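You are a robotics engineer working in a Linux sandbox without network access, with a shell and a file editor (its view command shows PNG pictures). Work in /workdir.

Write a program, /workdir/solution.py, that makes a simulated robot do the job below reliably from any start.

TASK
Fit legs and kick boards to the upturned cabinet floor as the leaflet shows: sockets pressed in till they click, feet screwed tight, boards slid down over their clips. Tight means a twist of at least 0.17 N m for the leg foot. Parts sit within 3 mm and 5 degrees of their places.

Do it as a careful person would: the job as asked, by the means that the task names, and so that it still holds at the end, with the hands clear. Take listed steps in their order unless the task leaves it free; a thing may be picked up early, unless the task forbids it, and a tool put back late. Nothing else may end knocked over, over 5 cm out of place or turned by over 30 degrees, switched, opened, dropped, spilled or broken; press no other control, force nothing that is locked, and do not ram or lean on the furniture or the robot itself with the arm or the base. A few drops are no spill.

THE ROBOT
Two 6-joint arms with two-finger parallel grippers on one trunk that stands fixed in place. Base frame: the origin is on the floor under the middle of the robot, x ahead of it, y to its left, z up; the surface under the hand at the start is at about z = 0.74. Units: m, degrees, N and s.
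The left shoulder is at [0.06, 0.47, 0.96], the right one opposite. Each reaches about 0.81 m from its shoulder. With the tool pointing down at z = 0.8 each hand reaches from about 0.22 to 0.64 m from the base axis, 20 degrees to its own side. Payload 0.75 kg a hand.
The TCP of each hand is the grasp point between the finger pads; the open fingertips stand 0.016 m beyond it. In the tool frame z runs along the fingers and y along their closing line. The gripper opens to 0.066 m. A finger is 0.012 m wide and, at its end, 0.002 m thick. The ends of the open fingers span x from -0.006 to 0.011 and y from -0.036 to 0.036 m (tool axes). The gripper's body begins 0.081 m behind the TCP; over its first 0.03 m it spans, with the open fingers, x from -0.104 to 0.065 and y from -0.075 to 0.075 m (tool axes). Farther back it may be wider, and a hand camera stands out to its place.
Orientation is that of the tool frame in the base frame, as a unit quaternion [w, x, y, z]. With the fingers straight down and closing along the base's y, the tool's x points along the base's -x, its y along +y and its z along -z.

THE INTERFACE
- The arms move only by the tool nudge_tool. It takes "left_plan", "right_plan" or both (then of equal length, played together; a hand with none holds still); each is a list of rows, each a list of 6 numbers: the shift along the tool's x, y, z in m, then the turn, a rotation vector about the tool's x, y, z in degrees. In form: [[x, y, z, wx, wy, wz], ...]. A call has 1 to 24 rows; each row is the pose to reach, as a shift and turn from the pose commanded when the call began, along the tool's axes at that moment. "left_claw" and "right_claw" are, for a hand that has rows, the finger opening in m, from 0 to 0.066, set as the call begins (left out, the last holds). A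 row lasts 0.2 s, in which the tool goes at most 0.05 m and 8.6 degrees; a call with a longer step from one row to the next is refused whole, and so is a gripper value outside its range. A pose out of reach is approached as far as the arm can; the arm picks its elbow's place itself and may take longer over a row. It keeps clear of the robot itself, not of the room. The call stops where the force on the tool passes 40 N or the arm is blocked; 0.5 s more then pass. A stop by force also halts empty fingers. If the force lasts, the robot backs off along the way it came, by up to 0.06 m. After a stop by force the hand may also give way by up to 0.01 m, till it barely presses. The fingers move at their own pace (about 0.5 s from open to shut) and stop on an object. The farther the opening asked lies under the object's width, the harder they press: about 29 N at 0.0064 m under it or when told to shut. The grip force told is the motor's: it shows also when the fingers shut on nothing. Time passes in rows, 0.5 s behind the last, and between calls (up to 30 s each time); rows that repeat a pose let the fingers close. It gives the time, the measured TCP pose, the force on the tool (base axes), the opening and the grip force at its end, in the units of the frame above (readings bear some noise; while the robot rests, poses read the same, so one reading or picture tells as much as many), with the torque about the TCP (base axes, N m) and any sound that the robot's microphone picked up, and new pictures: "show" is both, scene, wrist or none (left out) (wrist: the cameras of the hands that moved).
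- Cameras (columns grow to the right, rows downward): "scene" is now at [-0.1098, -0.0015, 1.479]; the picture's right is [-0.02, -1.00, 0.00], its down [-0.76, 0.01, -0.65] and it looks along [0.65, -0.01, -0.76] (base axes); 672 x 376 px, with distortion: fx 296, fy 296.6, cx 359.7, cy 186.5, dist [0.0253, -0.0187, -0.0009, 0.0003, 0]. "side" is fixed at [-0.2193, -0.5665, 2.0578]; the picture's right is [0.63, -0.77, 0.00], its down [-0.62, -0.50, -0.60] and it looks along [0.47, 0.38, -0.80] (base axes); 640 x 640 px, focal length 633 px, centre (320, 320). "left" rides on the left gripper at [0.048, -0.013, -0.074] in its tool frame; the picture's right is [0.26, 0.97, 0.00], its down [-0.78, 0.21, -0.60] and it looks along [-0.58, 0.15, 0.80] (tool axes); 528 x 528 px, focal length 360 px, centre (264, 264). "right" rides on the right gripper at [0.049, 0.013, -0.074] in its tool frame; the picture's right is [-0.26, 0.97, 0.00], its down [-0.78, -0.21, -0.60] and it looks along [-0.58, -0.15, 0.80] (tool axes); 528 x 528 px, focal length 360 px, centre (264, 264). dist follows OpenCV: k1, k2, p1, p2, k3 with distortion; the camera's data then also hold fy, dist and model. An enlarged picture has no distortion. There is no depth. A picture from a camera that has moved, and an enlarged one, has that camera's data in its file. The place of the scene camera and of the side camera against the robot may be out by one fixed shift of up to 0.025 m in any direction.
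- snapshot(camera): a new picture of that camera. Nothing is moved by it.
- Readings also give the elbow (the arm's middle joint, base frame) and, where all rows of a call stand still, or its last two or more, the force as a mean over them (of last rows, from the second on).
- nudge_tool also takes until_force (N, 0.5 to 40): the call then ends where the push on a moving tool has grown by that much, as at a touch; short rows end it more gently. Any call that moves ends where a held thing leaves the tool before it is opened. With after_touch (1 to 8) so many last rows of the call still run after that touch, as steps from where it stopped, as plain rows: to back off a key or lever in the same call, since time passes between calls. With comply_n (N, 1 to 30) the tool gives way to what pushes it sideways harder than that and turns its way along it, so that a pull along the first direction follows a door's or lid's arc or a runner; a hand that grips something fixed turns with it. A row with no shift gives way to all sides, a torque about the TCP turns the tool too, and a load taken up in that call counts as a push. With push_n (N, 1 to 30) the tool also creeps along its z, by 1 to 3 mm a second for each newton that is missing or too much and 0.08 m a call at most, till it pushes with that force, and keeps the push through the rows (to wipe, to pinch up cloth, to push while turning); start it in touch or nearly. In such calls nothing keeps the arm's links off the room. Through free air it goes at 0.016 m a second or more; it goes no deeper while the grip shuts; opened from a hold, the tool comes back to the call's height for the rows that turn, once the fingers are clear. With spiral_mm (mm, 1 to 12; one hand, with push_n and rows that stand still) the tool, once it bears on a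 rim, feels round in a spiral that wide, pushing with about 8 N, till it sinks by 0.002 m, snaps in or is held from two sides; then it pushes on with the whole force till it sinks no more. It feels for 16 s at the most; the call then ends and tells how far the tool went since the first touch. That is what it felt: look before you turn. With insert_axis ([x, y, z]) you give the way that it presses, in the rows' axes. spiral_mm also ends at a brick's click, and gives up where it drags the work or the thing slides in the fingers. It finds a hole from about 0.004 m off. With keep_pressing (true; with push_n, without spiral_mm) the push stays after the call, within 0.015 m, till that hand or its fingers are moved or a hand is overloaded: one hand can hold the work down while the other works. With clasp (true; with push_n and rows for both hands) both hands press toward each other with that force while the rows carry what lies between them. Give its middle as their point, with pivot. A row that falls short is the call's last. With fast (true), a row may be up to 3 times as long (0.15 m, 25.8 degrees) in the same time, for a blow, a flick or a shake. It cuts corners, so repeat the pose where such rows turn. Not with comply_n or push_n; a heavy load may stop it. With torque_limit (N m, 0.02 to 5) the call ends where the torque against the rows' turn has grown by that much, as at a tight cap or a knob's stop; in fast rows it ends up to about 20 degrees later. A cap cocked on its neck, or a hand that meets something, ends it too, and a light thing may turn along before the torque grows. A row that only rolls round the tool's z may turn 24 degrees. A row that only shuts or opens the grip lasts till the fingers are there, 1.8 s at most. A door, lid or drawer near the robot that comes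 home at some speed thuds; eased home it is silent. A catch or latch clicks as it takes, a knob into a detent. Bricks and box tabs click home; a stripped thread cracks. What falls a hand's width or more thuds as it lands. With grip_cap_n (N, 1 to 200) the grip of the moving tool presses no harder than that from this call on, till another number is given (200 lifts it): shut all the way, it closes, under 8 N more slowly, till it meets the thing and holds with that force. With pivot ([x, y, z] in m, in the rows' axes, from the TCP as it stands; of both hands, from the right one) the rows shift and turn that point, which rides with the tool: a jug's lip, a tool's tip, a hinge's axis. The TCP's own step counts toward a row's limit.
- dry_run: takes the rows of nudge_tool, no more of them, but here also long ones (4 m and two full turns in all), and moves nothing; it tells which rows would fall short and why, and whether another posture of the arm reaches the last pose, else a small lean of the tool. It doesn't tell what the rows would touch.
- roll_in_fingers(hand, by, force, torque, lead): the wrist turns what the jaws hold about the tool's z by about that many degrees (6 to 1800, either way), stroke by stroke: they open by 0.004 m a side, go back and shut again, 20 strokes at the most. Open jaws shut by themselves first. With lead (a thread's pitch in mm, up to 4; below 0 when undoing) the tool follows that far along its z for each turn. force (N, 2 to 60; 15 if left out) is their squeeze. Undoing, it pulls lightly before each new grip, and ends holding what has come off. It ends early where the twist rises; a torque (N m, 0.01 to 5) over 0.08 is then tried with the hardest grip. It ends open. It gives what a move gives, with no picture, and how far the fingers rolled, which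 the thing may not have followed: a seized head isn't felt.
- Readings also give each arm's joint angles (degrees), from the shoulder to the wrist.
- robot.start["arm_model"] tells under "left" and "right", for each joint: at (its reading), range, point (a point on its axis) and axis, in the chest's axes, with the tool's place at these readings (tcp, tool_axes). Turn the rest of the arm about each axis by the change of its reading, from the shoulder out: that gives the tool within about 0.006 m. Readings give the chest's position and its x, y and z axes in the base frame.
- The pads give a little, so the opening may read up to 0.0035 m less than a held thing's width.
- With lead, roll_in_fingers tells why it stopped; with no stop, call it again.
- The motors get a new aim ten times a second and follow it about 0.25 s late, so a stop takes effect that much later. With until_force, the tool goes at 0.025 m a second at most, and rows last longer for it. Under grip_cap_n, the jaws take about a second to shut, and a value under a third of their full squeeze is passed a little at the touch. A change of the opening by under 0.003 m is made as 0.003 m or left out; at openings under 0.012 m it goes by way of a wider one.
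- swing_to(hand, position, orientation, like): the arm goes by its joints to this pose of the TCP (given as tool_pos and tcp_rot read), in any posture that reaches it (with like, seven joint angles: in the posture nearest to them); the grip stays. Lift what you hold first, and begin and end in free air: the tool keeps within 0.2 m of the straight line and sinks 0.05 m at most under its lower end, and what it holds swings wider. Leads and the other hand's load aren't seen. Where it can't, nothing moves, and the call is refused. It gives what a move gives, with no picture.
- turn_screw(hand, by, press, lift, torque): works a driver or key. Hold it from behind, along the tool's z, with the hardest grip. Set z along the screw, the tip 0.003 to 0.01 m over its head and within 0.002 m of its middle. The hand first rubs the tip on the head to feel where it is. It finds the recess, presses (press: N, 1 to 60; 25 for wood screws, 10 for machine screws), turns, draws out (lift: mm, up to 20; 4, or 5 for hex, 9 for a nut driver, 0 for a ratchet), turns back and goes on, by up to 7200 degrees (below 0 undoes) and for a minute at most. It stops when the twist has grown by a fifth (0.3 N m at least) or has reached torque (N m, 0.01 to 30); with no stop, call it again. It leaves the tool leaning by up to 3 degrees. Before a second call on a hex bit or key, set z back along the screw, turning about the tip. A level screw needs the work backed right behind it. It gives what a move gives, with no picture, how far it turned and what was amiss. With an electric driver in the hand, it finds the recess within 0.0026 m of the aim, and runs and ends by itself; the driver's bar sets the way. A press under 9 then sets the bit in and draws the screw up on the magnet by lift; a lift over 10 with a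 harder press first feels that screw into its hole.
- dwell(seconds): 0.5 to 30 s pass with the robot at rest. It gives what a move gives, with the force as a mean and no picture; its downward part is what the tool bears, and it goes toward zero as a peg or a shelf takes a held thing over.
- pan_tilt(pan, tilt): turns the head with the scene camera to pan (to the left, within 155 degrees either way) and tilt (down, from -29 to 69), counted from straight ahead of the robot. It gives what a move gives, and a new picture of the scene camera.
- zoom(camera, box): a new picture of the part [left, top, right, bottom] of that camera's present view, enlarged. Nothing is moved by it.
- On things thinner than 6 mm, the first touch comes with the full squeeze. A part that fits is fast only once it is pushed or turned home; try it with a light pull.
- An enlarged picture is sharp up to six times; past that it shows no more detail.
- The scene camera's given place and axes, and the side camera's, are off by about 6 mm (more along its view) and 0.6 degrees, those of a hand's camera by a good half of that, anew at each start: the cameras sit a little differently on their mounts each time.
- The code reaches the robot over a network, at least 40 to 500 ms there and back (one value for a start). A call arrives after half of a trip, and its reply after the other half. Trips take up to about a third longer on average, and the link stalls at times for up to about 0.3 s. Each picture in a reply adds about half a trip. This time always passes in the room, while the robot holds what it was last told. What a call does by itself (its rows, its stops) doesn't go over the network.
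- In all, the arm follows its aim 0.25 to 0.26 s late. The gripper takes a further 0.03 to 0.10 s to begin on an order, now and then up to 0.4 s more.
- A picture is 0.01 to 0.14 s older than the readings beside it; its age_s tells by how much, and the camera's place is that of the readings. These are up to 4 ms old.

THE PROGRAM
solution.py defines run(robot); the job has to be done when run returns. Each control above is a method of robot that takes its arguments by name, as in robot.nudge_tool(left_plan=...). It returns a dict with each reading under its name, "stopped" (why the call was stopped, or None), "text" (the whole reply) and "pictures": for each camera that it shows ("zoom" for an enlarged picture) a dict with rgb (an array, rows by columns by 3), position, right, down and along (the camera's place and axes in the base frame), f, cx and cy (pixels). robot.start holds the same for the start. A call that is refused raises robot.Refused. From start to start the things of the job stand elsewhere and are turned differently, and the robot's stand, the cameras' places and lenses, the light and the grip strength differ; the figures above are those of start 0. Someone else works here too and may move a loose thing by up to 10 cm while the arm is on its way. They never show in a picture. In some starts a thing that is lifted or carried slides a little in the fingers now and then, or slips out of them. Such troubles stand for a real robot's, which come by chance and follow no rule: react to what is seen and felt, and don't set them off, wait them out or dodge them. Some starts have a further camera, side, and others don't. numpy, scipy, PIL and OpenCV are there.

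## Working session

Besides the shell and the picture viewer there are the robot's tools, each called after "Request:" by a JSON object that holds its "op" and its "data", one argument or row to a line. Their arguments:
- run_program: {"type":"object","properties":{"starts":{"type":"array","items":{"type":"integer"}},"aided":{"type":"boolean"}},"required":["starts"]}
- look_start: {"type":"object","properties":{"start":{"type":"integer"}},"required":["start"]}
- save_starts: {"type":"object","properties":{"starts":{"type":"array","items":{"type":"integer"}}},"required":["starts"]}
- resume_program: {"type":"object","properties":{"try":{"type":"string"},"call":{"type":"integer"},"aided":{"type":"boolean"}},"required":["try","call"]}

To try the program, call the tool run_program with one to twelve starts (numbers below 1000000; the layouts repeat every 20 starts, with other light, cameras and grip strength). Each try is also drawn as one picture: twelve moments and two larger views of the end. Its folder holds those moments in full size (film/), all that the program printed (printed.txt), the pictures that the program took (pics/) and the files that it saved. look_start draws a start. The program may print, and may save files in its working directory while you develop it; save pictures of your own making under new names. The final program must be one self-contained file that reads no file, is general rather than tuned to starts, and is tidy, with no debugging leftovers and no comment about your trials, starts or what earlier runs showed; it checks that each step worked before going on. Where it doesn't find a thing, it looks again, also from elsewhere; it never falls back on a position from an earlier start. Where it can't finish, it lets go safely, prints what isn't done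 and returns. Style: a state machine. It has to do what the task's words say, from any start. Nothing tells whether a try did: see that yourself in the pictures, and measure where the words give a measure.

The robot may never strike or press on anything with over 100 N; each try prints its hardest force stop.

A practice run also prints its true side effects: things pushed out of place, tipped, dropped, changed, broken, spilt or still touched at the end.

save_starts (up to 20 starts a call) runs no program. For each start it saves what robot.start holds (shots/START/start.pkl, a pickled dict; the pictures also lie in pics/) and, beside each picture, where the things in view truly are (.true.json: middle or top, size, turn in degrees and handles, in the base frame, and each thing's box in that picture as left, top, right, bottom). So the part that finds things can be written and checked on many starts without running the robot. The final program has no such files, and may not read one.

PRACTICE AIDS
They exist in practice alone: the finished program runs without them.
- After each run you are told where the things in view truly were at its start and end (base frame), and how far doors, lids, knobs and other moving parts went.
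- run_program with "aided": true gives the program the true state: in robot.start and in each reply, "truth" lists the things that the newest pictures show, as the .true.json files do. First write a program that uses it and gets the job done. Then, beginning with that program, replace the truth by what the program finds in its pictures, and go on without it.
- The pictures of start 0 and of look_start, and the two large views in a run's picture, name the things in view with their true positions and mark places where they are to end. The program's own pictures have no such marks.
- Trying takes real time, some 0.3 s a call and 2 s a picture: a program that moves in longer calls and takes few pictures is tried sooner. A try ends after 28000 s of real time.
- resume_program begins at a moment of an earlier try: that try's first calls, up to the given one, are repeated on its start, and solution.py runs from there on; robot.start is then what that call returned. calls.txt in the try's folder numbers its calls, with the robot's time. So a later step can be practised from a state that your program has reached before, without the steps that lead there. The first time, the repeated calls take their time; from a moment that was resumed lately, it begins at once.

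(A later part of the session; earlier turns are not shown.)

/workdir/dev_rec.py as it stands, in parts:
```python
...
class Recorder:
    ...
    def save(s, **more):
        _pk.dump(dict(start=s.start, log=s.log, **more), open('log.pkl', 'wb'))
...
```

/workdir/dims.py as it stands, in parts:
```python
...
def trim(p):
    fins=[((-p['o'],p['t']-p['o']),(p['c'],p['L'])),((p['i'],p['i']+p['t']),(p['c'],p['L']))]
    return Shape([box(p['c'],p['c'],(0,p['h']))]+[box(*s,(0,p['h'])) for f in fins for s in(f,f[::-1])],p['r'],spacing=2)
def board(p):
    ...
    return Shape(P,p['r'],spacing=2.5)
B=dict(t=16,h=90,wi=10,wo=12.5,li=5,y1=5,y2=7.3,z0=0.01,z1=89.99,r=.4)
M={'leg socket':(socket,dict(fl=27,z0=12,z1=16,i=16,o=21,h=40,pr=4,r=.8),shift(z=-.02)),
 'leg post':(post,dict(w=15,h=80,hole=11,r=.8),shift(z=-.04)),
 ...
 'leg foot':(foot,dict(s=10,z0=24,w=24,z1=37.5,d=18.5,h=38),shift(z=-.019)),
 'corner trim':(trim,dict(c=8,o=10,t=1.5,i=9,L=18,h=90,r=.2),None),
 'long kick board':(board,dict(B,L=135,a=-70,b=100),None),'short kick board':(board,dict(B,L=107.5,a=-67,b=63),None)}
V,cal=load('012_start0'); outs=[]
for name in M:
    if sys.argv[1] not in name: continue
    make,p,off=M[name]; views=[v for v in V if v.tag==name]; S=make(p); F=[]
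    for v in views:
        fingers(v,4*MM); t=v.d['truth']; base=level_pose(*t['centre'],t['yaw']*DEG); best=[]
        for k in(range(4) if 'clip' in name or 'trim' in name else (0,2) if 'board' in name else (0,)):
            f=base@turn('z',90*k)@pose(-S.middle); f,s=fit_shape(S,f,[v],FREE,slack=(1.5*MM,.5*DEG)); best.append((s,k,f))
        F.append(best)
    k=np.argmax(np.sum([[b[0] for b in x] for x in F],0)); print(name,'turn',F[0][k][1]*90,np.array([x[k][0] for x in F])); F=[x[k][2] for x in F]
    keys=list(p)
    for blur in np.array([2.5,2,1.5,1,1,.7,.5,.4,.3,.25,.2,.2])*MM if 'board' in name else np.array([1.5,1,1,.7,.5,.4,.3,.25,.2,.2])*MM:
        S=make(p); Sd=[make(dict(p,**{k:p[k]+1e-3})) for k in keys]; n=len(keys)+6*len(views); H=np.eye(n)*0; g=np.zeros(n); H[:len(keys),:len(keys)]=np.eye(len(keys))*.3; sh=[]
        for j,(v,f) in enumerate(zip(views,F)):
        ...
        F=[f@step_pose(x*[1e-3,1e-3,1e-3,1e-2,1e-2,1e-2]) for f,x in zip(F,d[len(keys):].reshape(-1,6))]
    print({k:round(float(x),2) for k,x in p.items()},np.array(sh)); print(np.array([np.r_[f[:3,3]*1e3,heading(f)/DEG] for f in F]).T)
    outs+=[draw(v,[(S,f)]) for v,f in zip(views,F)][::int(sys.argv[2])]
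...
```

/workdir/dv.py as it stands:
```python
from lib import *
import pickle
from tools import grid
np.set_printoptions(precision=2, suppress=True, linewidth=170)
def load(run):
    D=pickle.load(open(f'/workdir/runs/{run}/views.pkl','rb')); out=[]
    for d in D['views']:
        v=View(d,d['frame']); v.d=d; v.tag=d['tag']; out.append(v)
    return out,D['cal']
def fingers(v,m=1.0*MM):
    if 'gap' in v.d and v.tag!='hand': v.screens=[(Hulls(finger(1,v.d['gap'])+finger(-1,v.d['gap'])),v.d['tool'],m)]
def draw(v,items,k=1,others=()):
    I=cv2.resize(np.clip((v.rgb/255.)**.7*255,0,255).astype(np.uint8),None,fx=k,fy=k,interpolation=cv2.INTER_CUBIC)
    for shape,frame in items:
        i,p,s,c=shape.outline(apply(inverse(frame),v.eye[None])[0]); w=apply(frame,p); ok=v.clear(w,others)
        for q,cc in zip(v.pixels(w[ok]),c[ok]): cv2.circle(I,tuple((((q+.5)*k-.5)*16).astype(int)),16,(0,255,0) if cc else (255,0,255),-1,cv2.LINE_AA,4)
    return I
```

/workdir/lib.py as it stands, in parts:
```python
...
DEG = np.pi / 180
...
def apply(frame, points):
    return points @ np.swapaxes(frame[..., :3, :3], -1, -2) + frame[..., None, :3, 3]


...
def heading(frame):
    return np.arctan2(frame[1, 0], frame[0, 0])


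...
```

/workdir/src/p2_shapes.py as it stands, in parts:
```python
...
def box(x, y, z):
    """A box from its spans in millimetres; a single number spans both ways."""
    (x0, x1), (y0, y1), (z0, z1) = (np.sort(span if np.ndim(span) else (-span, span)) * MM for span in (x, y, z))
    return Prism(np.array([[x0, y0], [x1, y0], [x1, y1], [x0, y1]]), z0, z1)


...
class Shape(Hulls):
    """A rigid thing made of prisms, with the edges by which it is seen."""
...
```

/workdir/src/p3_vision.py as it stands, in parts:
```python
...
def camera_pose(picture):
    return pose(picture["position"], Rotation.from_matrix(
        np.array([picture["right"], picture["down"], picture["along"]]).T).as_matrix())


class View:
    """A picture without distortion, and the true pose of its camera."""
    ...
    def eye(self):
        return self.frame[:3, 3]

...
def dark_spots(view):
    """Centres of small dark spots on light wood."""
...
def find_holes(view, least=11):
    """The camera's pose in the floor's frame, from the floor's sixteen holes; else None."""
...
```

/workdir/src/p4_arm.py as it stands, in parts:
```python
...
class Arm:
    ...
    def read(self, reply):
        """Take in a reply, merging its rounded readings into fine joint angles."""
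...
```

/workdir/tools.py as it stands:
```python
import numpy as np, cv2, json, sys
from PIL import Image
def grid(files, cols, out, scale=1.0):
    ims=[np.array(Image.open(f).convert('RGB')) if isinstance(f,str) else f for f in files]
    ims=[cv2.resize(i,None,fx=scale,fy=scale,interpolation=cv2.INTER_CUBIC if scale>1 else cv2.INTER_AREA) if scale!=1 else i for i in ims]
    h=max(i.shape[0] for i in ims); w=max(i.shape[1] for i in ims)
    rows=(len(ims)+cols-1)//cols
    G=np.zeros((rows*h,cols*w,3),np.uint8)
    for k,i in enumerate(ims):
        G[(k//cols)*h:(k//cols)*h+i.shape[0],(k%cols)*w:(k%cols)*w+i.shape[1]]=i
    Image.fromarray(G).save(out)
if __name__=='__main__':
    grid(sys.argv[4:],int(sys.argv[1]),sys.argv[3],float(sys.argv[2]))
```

```bash
cd /workdir && cat runs/013_start0/o.txt; sed -i "s/load('012_start0')/load('013_start0')/; s/f=base@turn('z',90\*k)@pose(-S.middle); f,s=/f=base@turn('z',90*k)@pose(-S.middle); f,_=search_shape(S,f,[v],.007 if 'board' not in name else .004); f,s=/; s/fl=27,z0=12,z1=16,i=16,o=21,h=40/fl=27,z0=11,z1=15,i=16,o=21,h=40/" dims.py && python3 dims.py le 2 && python3 dims.py clip 1 && cp tmp/a.png tmp/b.png && python3 dims.py le 2 >/dev/null
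```

```text
[57] floor [478.56  48.91 758.  ] -0.3676484143701585 misfit 0.3360256500678888 [5, 12] [array([ 1.97, -0.84,  1.11, -5.43, -0.57, -1.67]), array([-0.9 , -0.3 ,  0.35,  1.71,  1.31,  0.61])]
leg socket turn 0 [0.72 0.78 0.68 0.74 0.73 0.69 0.67 0.77]
{'fl': 27.51, 'z0': 4.75, 'z1': 10.35, 'i': 16.0, 'o': 21.0, 'h': 34.79, 'pr': 4.0, 'r': 1.31} [0.76 0.72 0.76 0.74 0.77 0.72 0.81 0.63]
[[334.   331.97 335.31 332.07 305.11 306.19 306.65 303.75]
 [250.65 251.97 251.25 249.34 367.33 361.96 364.79 363.11]
 [740.01 739.95 740.05 740.1  740.04 739.84 740.17 739.85]
 [-94.36 -94.33 -94.38 -94.41 -83.62 -83.44 -83.41 -83.52]]
leg post turn 0 [0.67 0.74 0.74 0.74 0.77 0.69 0.83 0.61]
{'w': 14.71, 'h': 79.7, 'hole': 11.35, 'r': 0.32} [0.51 0.57 0.43 0.45 0.64 0.43 0.61 0.5 ]
[[671.12 670.73 671.68 671.74 284.38 284.35 284.68 284.43]
 [341.24 341.88 341.62 340.94 140.13 141.53 140.84 139.59]
 [740.17 740.24 740.26 740.3  739.87 739.42 739.89 739.89]
 [ -4.93  -5.43  -5.4   -5.68 -84.   -83.91 -84.26 -84.13]]
leg foot turn 0 [0.49 0.64 0.65 0.49 0.54 0.54 0.48 0.63]
{'s': 10.0, 'z0': 26.02, 'w': 24.27, 'z1': 37.86, 'd': 18.12, 'h': 37.91, 'r': 0.5} [0.55 0.49 0.49 0.52 0.55 0.6  0.56 0.49]
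[[ 558.36  558.12  557.9   558.42  557.49  558.59  558.38  558.61]
 [-422.43 -421.44 -421.85 -422.48 -422.34 -422.29 -422.7  -421.86]
 [ 740.05  740.05  740.    740.03  739.96  739.93  740.    739.98]
 [ -88.97  -98.86  -98.31  -94.5   -95.73  -90.68  -91.04  -98.6 ]]
kick board clip turn 270 [0.67 0.74 0.7  0.72 0.73 0.67 0.72 0.75]
{'i': 15.64, 'o': 18.94, 'h': 13.65, 't0': 32.51, 't1': 35.01, 'n': 4.07, 'nz0': -0.05, 'nz1': 10.77, 'tw': 9.87, 'tz0': 0.36, 'tz1': 13.68, 'r': 0.68} [0.73 0.79 0.79 0.82 0.82 0.78 0.83 0.8 ]
[[560.03 560.93 561.17 561.89 562.31 561.62 560.94 560.97]
 [410.21 409.07 409.64 409.56 410.39 410.01 411.42 410.41]
 [739.99 740.07 740.01 740.01 739.99 740.03 740.04 739.85]
 [ 38.18  38.18  38.24  38.22  38.02  38.2   38.07  38.3 ]]
```

View /workdir/tmp/a.png

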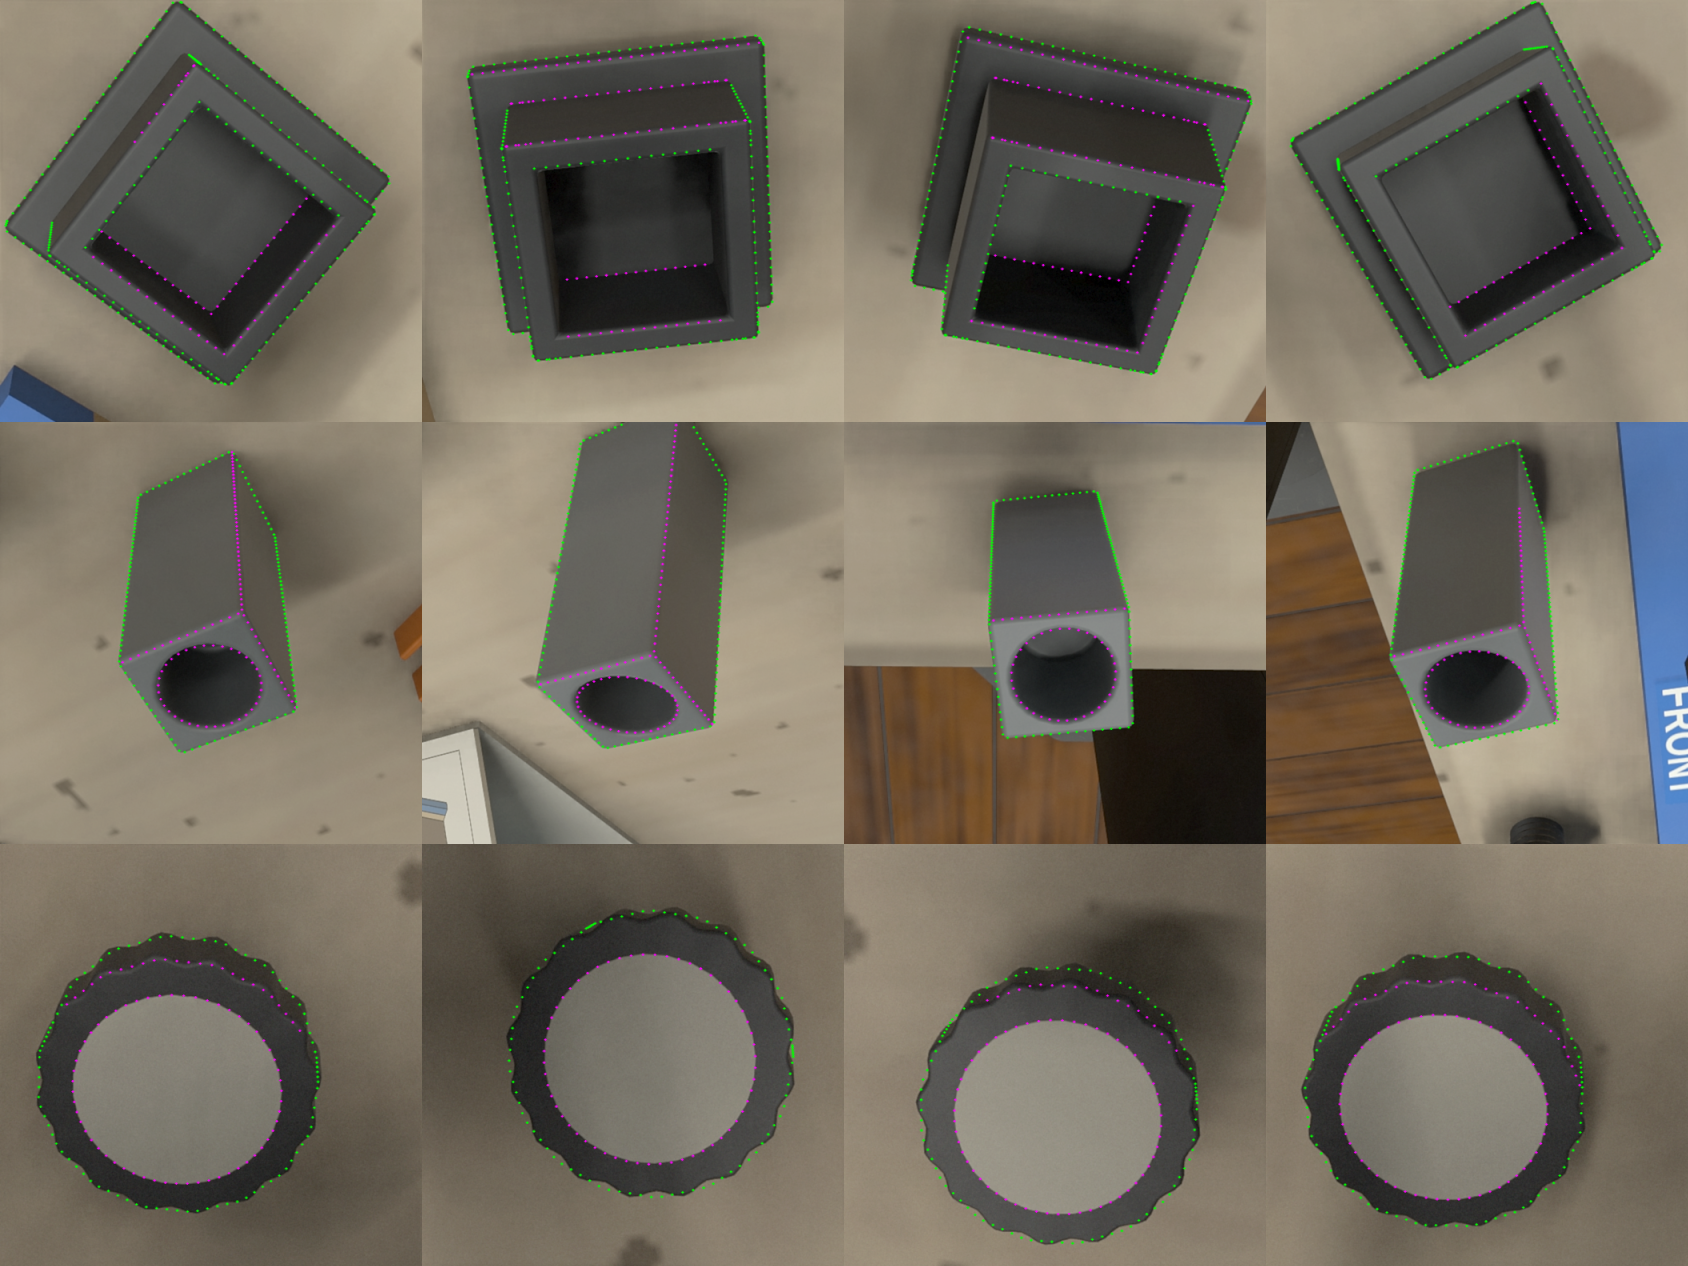

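View /workdir/tmp/b.png

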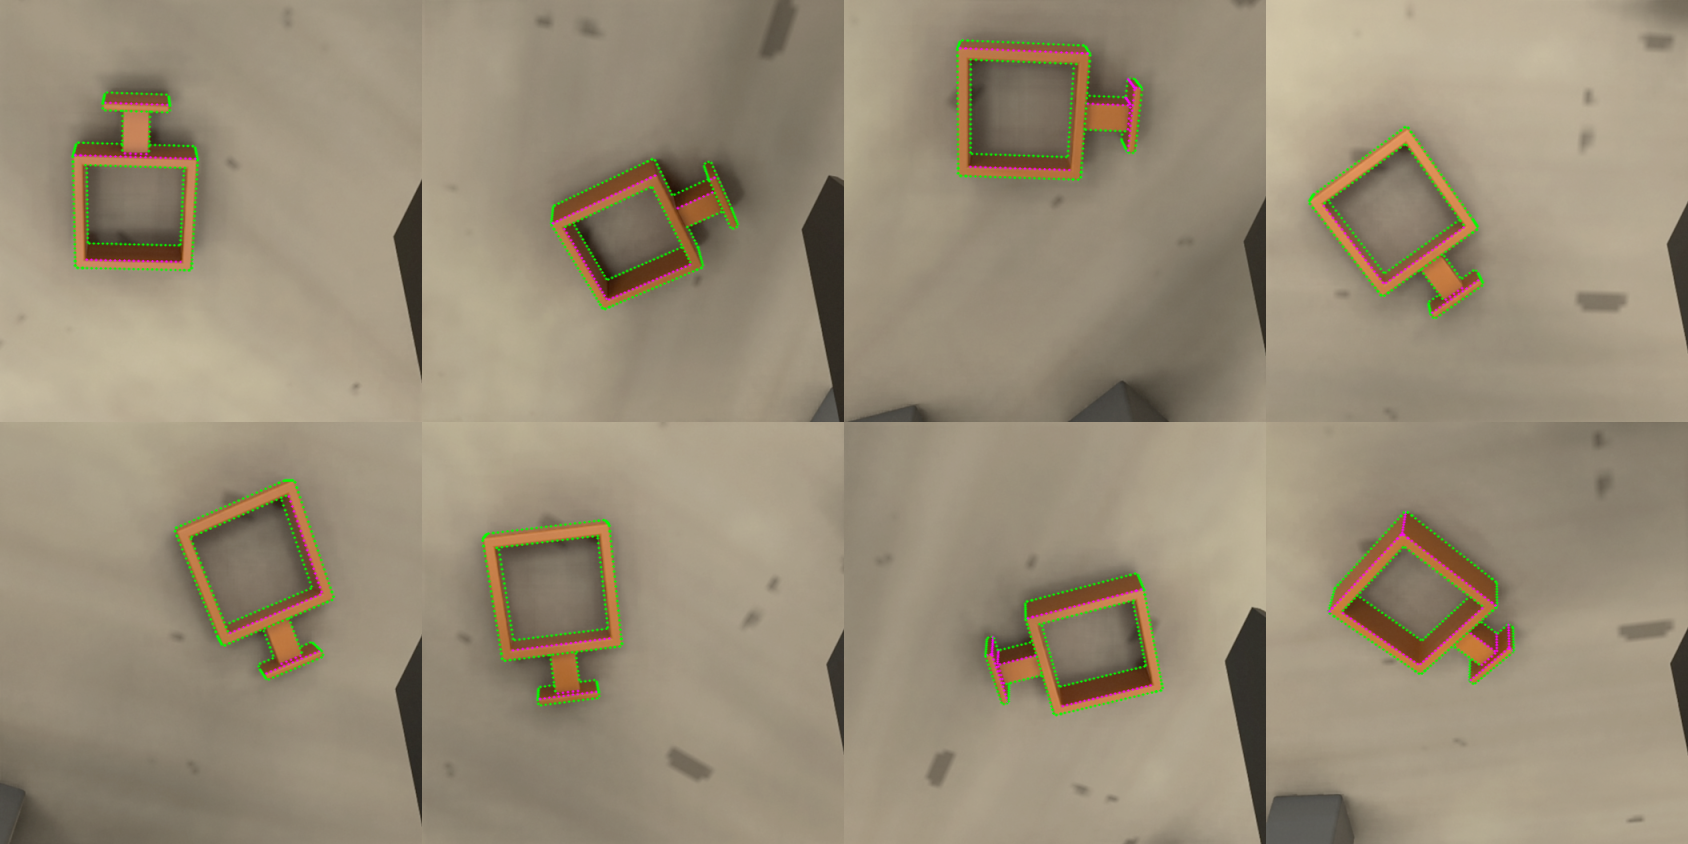

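```bash
cd /workdir && sed -i "s/B=dict(t=16,h=90,wi=10,wo=12.5,li=5,y1=5,y2=7.3/B=dict(t=16,h=90,wi=11,wo=13.5,li=5.5,y1=4.5,y2=7/; s/\.007 if 'board' not in name else \.004/.008/" dims.py && python3 dims.py trim 2 && cp tmp/a.png tmp/b.png && python3 dims.py board 2; python3 - <<'EOF'
from dv import *
import json,glob
from PIL import Image
ims=[]
for f in sorted(glob.glob('runs/013_start0/pics/*_left.json'))[1:13]:
    p=json.load(open(f)); p['rgb']=np.array(Image.open(f[:-4]+'png').convert('RGB'))
    v=View(p,camera_pose(p)); s=dark_spots(v); ok=find_holes(v,10) is not None; print(len(s),ok,end='; ')
    I=p['rgb'].copy()
    for q in s: cv2.circle(I,tuple(q.astype(int)),9,(0,255,0),1)
    if not ok: ims.append(I)
grid(ims,4,'tmp/c.png',.7)
grid([np.array(Image.open(f)) for f in('tmp/b.png','tmp/a.png')],1,'tmp/a.png') if 0 else None
A=np.array(Image.open('tmp/a.png'));B=np.array(Image.open('tmp/b.png')); Image.fromarray(np.r_[B,A]).save('tmp/a.png')
EOF
```

```text
corner trim turn 90 [0.31 0.4  0.3  0.21 0.28 0.64 0.58 0.27]
{'c': 8.0, 'o': 9.54, 't': 1.94, 'i': 9.0, 'L': 18.0, 'h': 94.55, 'r': 1.12} [0.34 0.3  0.32 0.25 0.33 0.64 0.5  0.32]
[[ 644.46  645.98  645.43  646.    646.84  648.76  642.86  646.47]
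 [-419.98 -417.44 -419.46 -419.28 -419.9  -420.48 -424.78 -419.64]
 [ 739.81  740.07  740.    740.04  739.97  739.99  740.28  739.95]
 [ -38.52  -39.47  -38.07  -36.32  -37.63  -36.86  -36.16  -38.7 ]]
kick board clip turn 270 [0.67 0.74 0.7  0.72 0.73 0.67 0.72 0.75]
{'i': 15.64, 'o': 18.94, 'h': 13.65, 't0': 32.51, 't1': 35.01, 'n': 4.07, 'nz0': -0.05, 'nz1': 10.77, 'tw': 9.87, 'tz0': 0.36, 'tz1': 13.68, 'r': 0.68} [0.73 0.79 0.79 0.82 0.82 0.78 0.83 0.8 ]
[[560.03 560.93 561.17 561.89 562.31 561.62 560.94 560.97]
 [410.21 409.07 409.64 409.56 410.39 410.01 411.42 410.41]
 [739.99 740.07 740.01 740.01 739.99 740.03 740.04 739.85]
 [ 38.18  38.18  38.24  38.22  38.02  38.2   38.07  38.3 ]]
long kick board turn 180 [0.76 0.81 0.74 0.75 0.75 0.76 0.81 0.77]
{'t': 17.59, 'h': 90.57, 'wi': 11.46, 'wo': 14.5, 'li': 5.31, 'y1': 1.5, 'y2': 1.49, 'z0': 0.01, 'z1': 89.04, 'r': 2.78, 'L': 135.63, 'a': -69.79, 'b': 99.26} [0.77 0.89 0.77 0.87 0.83 0.82 0.9  0.84]
[[ 739.34  740.14  739.41  740.4   739.56  740.48  739.17  739.53]
 [-410.27 -408.91 -409.29 -408.33 -409.7  -409.35 -410.5  -409.59]
 [ 739.99  739.95  740.21  740.04  740.01  739.83  740.12  739.94]
 [ -97.43  -97.52  -97.52  -97.49  -97.61  -97.53  -97.53  -97.41]]
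short kick board turn 0 [0.45 0.79 0.48 0.88 0.65 0.65 0.83 0.74]
{'t': 15.82, 'h': 89.21, 'wi': 10.86, 'wo': 13.54, 'li': 5.1, 'y1': 4.19, 'y2': 6.43, 'z0': -1.15, 'z1': 89.46, 'r': 0.08, 'L': 110.13, 'a': -69.44, 'b': 61.2} [0.68 0.64 0.74 0.82 0.71 0.68 0.7  0.65]
[[ 299.98  298.7   300.03  299.72  300.51  300.46  299.3   299.23]
 [-349.52 -341.81 -349.23 -346.7  -348.89 -346.53 -346.88 -341.84]
 [ 739.89  740.08  740.03  739.98  739.75  739.86  740.35  740.05]
 [ 100.81  100.53  100.93  100.63  100.68  100.57  100.37  100.45]]
14 True; 12 False; 16 True; 17 False; 18 True; 19 True; 13 False; 17 False; 21 True; 12 False; 16 False; 17 False; 
```

View /workdir/tmp/a.png

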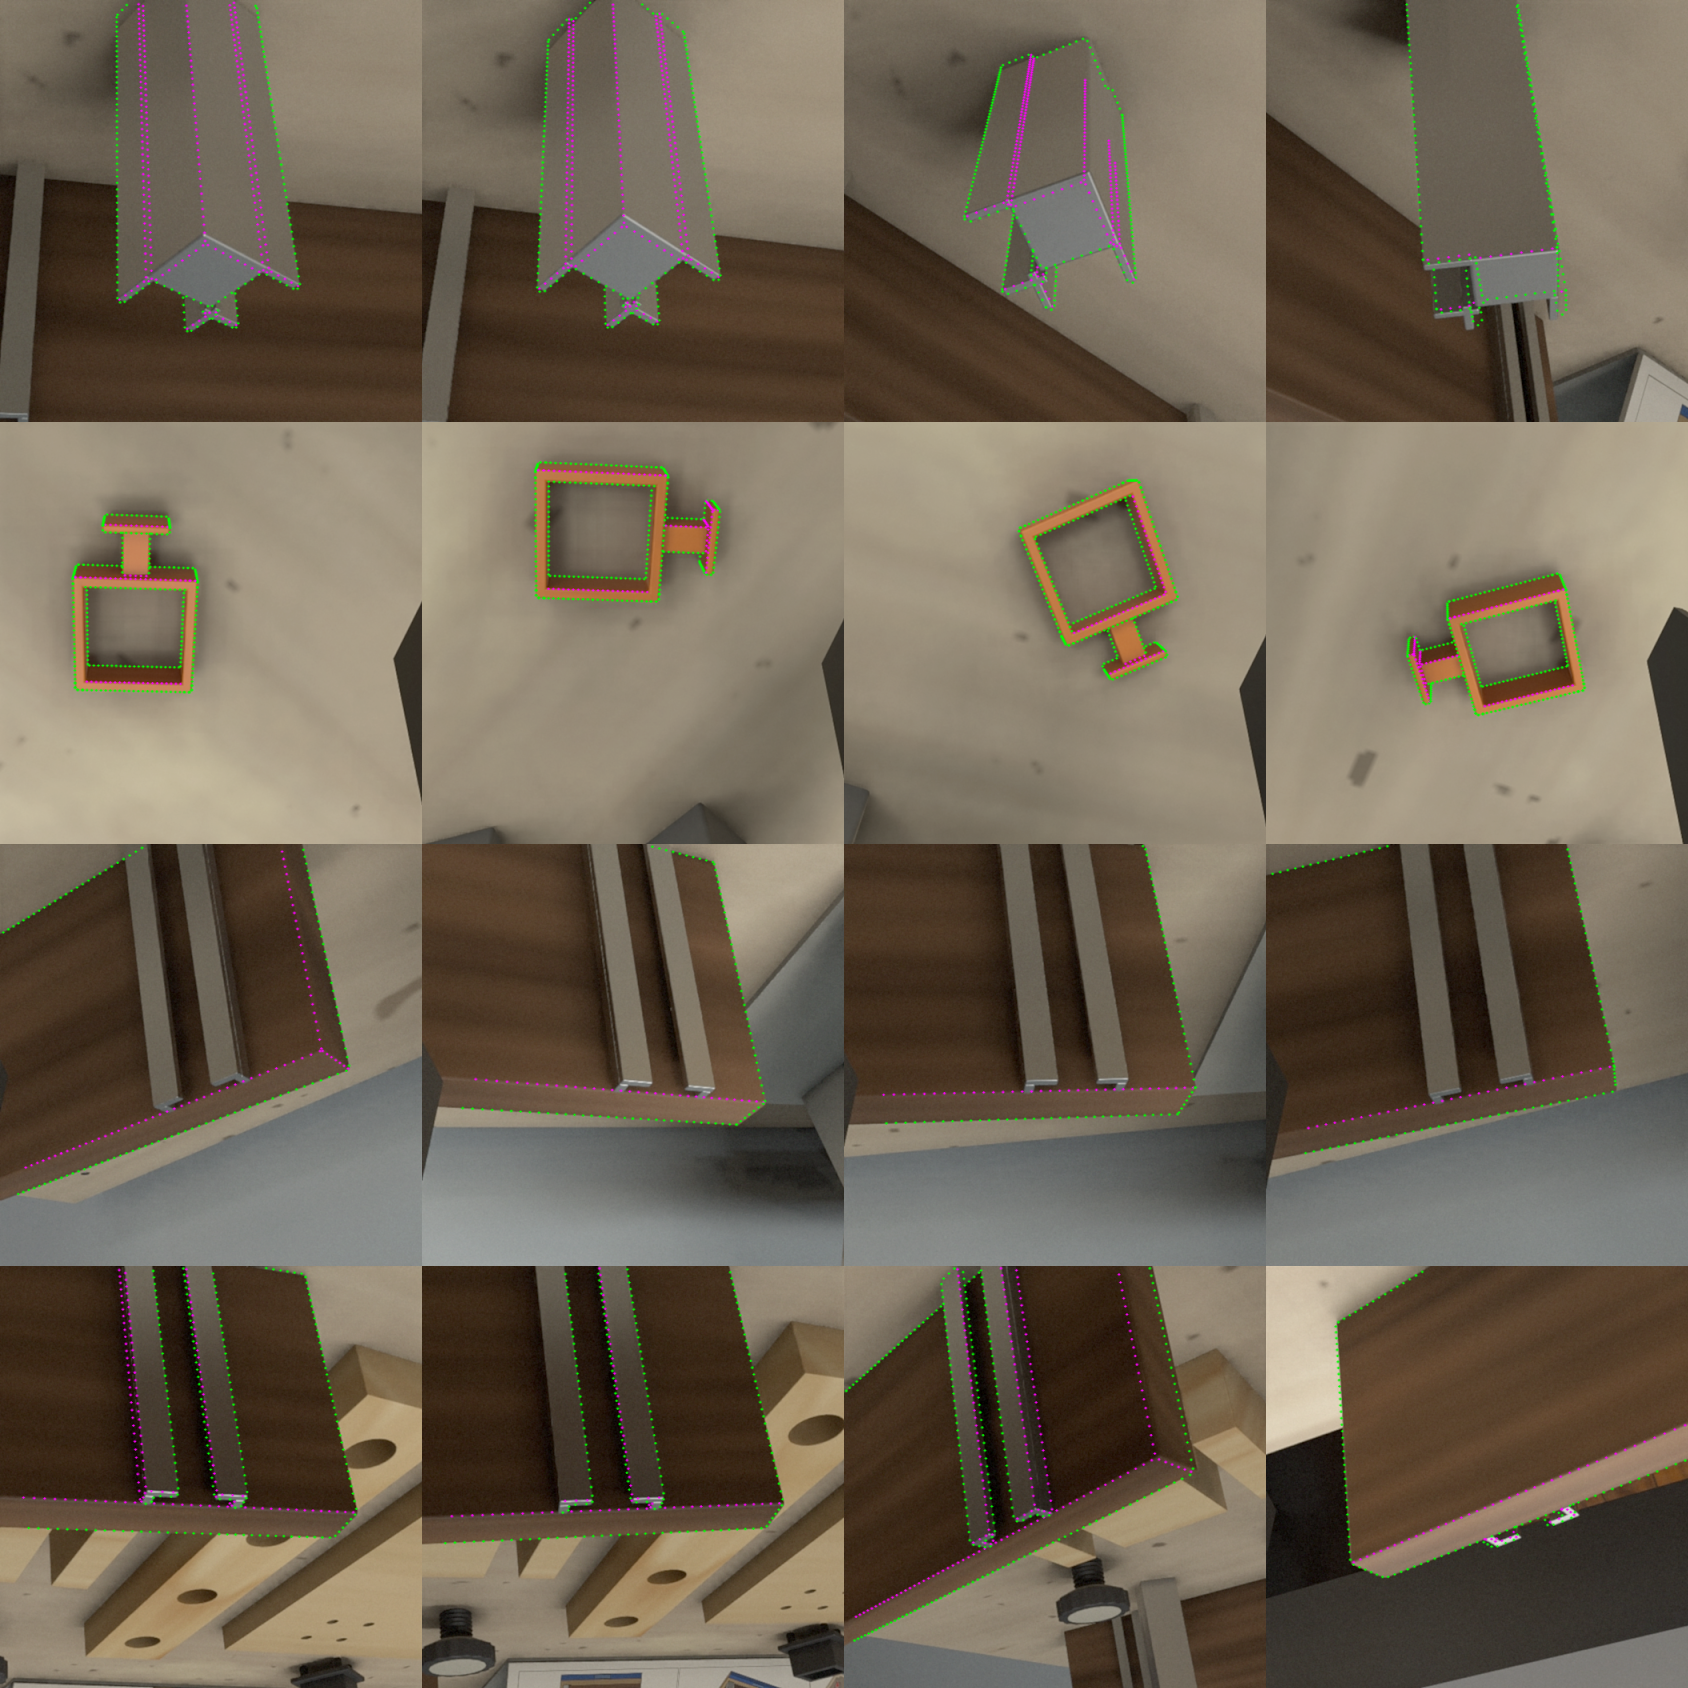

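View /workdir/tmp/c.png

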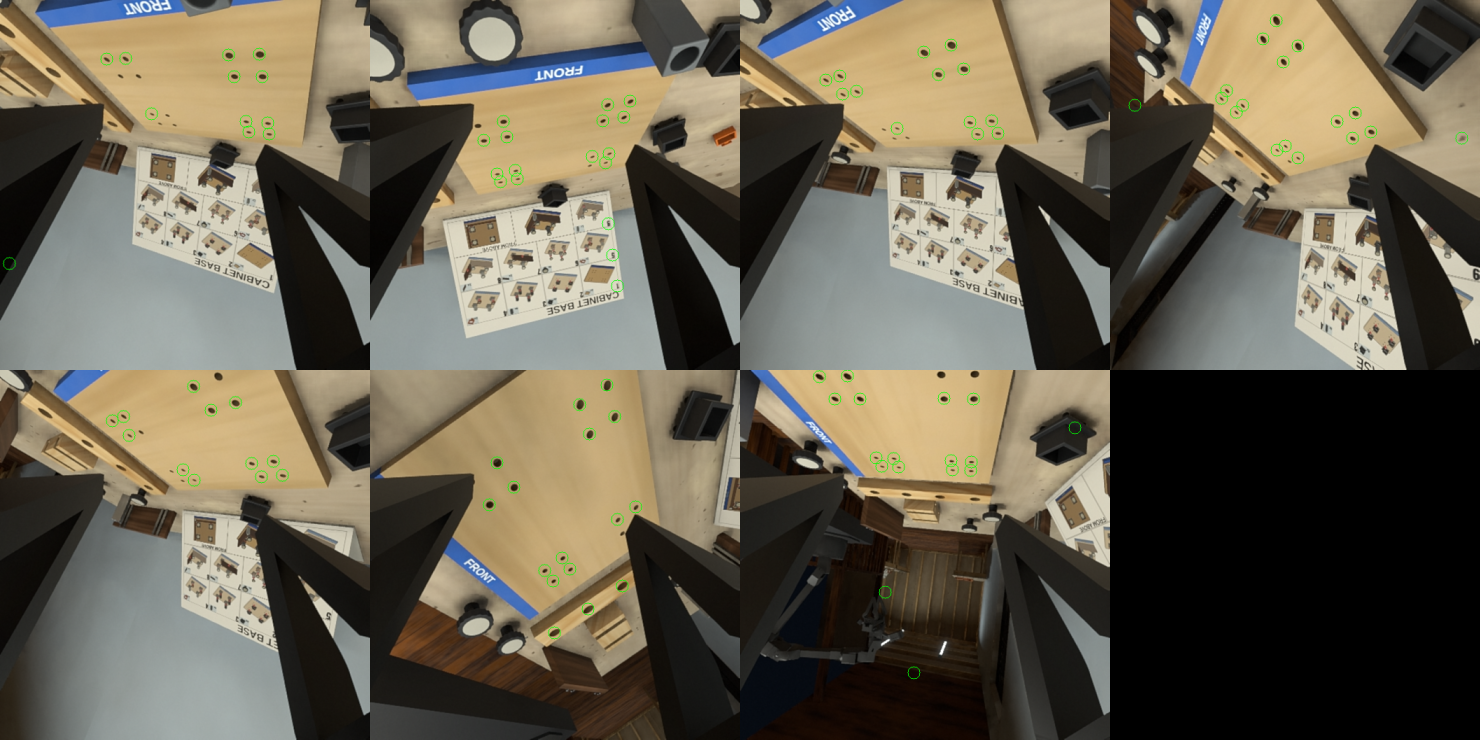

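```bash
cd /workdir && python3 - <<'EOF'
s=open('dims.py').read()
s=s.replace("return Shape([box(p['c'],p['c'],(0,p['h']))]","return Shape([box((-p['o'],p['c']),(-p['o'],p['c']),(0,p['h']))]")
s=s.replace("(0,2) if 'board'","(0,) if 'board'").replace("a=-67,b=63","a=-72.5,b=57.5").replace("range(4) if 'clip' in name or 'trim' in name","(3,) if 'clip' in name else (1,) if 'trim' in name")
s=s.replace("dict(c=8,o=10,t=1.5,i=9,L=18,h=90,r=.2)","dict(c=7.5,o=10.5,t=1.5,i=9,L=17.5,h=90,r=.2)")
s=s.replace("if v.tag==name]","if v.tag==name or ('board' in name and v.tag=='wide '+name)]; views+=[v for v in V2 if v.tag==name or ('board' in name and v.tag=='wide '+name)] if 'trim' in name or 'ck board' in name else []")
s=s.replace("outs=[]","outs=[]; V2=load('012_start0')[0]",1).replace("if sys.argv[1] not in name","if not name.endswith(sys.argv[1])")
s=s.replace("H[:len(keys),:len(keys)]=np.eye(len(keys))*.3","H[:len(keys),:len(keys)]=np.diag([1e6 if k in('h','L','z0','z1','r') and 'board' in name or k in('h','r') and 'trim' in name else .3 for k in keys])")
s=s.replace("; print(np.array([np.r_[f[:3,3]*1e3,heading(f)/DEG] for f in F]).T)","; print(np.median([np.r_[f[:3,3]*1e3,heading(f)/DEG] for f in F],0),apply(F[0],S.middle[None])*1e3)").replace("print(name,'turn',F[0][k][1]*90,np.array([x[k][0] for x in F])); ","")
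s=s.replace("np.array([2.5,2,1.5,1,1,.7,.5,.4,.3,.25,.2,.2])","np.array([1,.7,.5,.4,.3,.25,.2,.2])").replace("np.array([1.5,1,1,.7,.5,.4,.3,.25,.2,.2])","np.array([.7,.5,.4,.3,.25,.2,.2,.15,.15])")
open('dims.py','w').write(s)
EOF
python3 dims.py trim 4 && cp tmp/a.png tmp/b.png && python3 dims.py board 8; python3 -c "
from PIL import Image; import numpy as np
A=np.array(Image.open('tmp/a.png'));B=np.array(Image.open('tmp/b.png')); Image.fromarray(np.r_[B,A]).save('tmp/a.png')"
```

```text
{'c': 7.72, 'o': 10.41, 't': 1.99, 'i': 8.88, 'L': 17.33, 'h': 90.0, 'r': 0.2} [0.59 0.38 0.61 0.5  0.57 0.6  0.7  0.6  0.57 0.73 0.5  0.53 0.51 0.46 0.55 0.63]
[ 650.09 -420.09  740.03  -38.07] [[ 654.91 -418.76  785.2 ]]
{'t': 15.9, 'h': 90.0, 'wi': 10.83, 'wo': 13.92, 'li': 4.94, 'y1': 5.9, 'y2': 6.97, 'z0': 0.01, 'z1': 89.99, 'r': 0.4, 'L': 135.0, 'a': -69.67, 'b': 100.21} [0.63 0.7  0.72 0.83 0.61 0.74 0.69 0.73 0.63 0.78 0.71 0.83 0.76 0.82 0.66 0.74 0.76 0.82 0.6  0.71 0.73 0.85 0.73 0.8  0.62 0.75 0.68 0.72 0.75 0.84 0.67 0.79]
[ 723.96 -408.79  739.81   82.47] [[ 727.84 -408.86  784.7 ]]
{'t': 15.62, 'h': 90.0, 'wi': 10.64, 'wo': 13.82, 'li': 4.92, 'y1': 4.34, 'y2': 6.67, 'z0': 0.01, 'z1': 89.99, 'r': 0.4, 'L': 107.5, 'a': -72.92, 'b': 57.94} [0.56 0.69 0.8  0.85 0.67 0.77 0.89 0.77 0.66 0.64 0.68 0.64 0.67 0.69 0.71 0.77 0.64 0.71 0.77 0.67 0.7  0.71 0.79 0.83 0.65 0.72 0.71 0.7  0.77 0.8  0.7  0.69]
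[ 300.12 -344.89  739.77  100.49] [[ 302.46 -346.23  784.75]]
```

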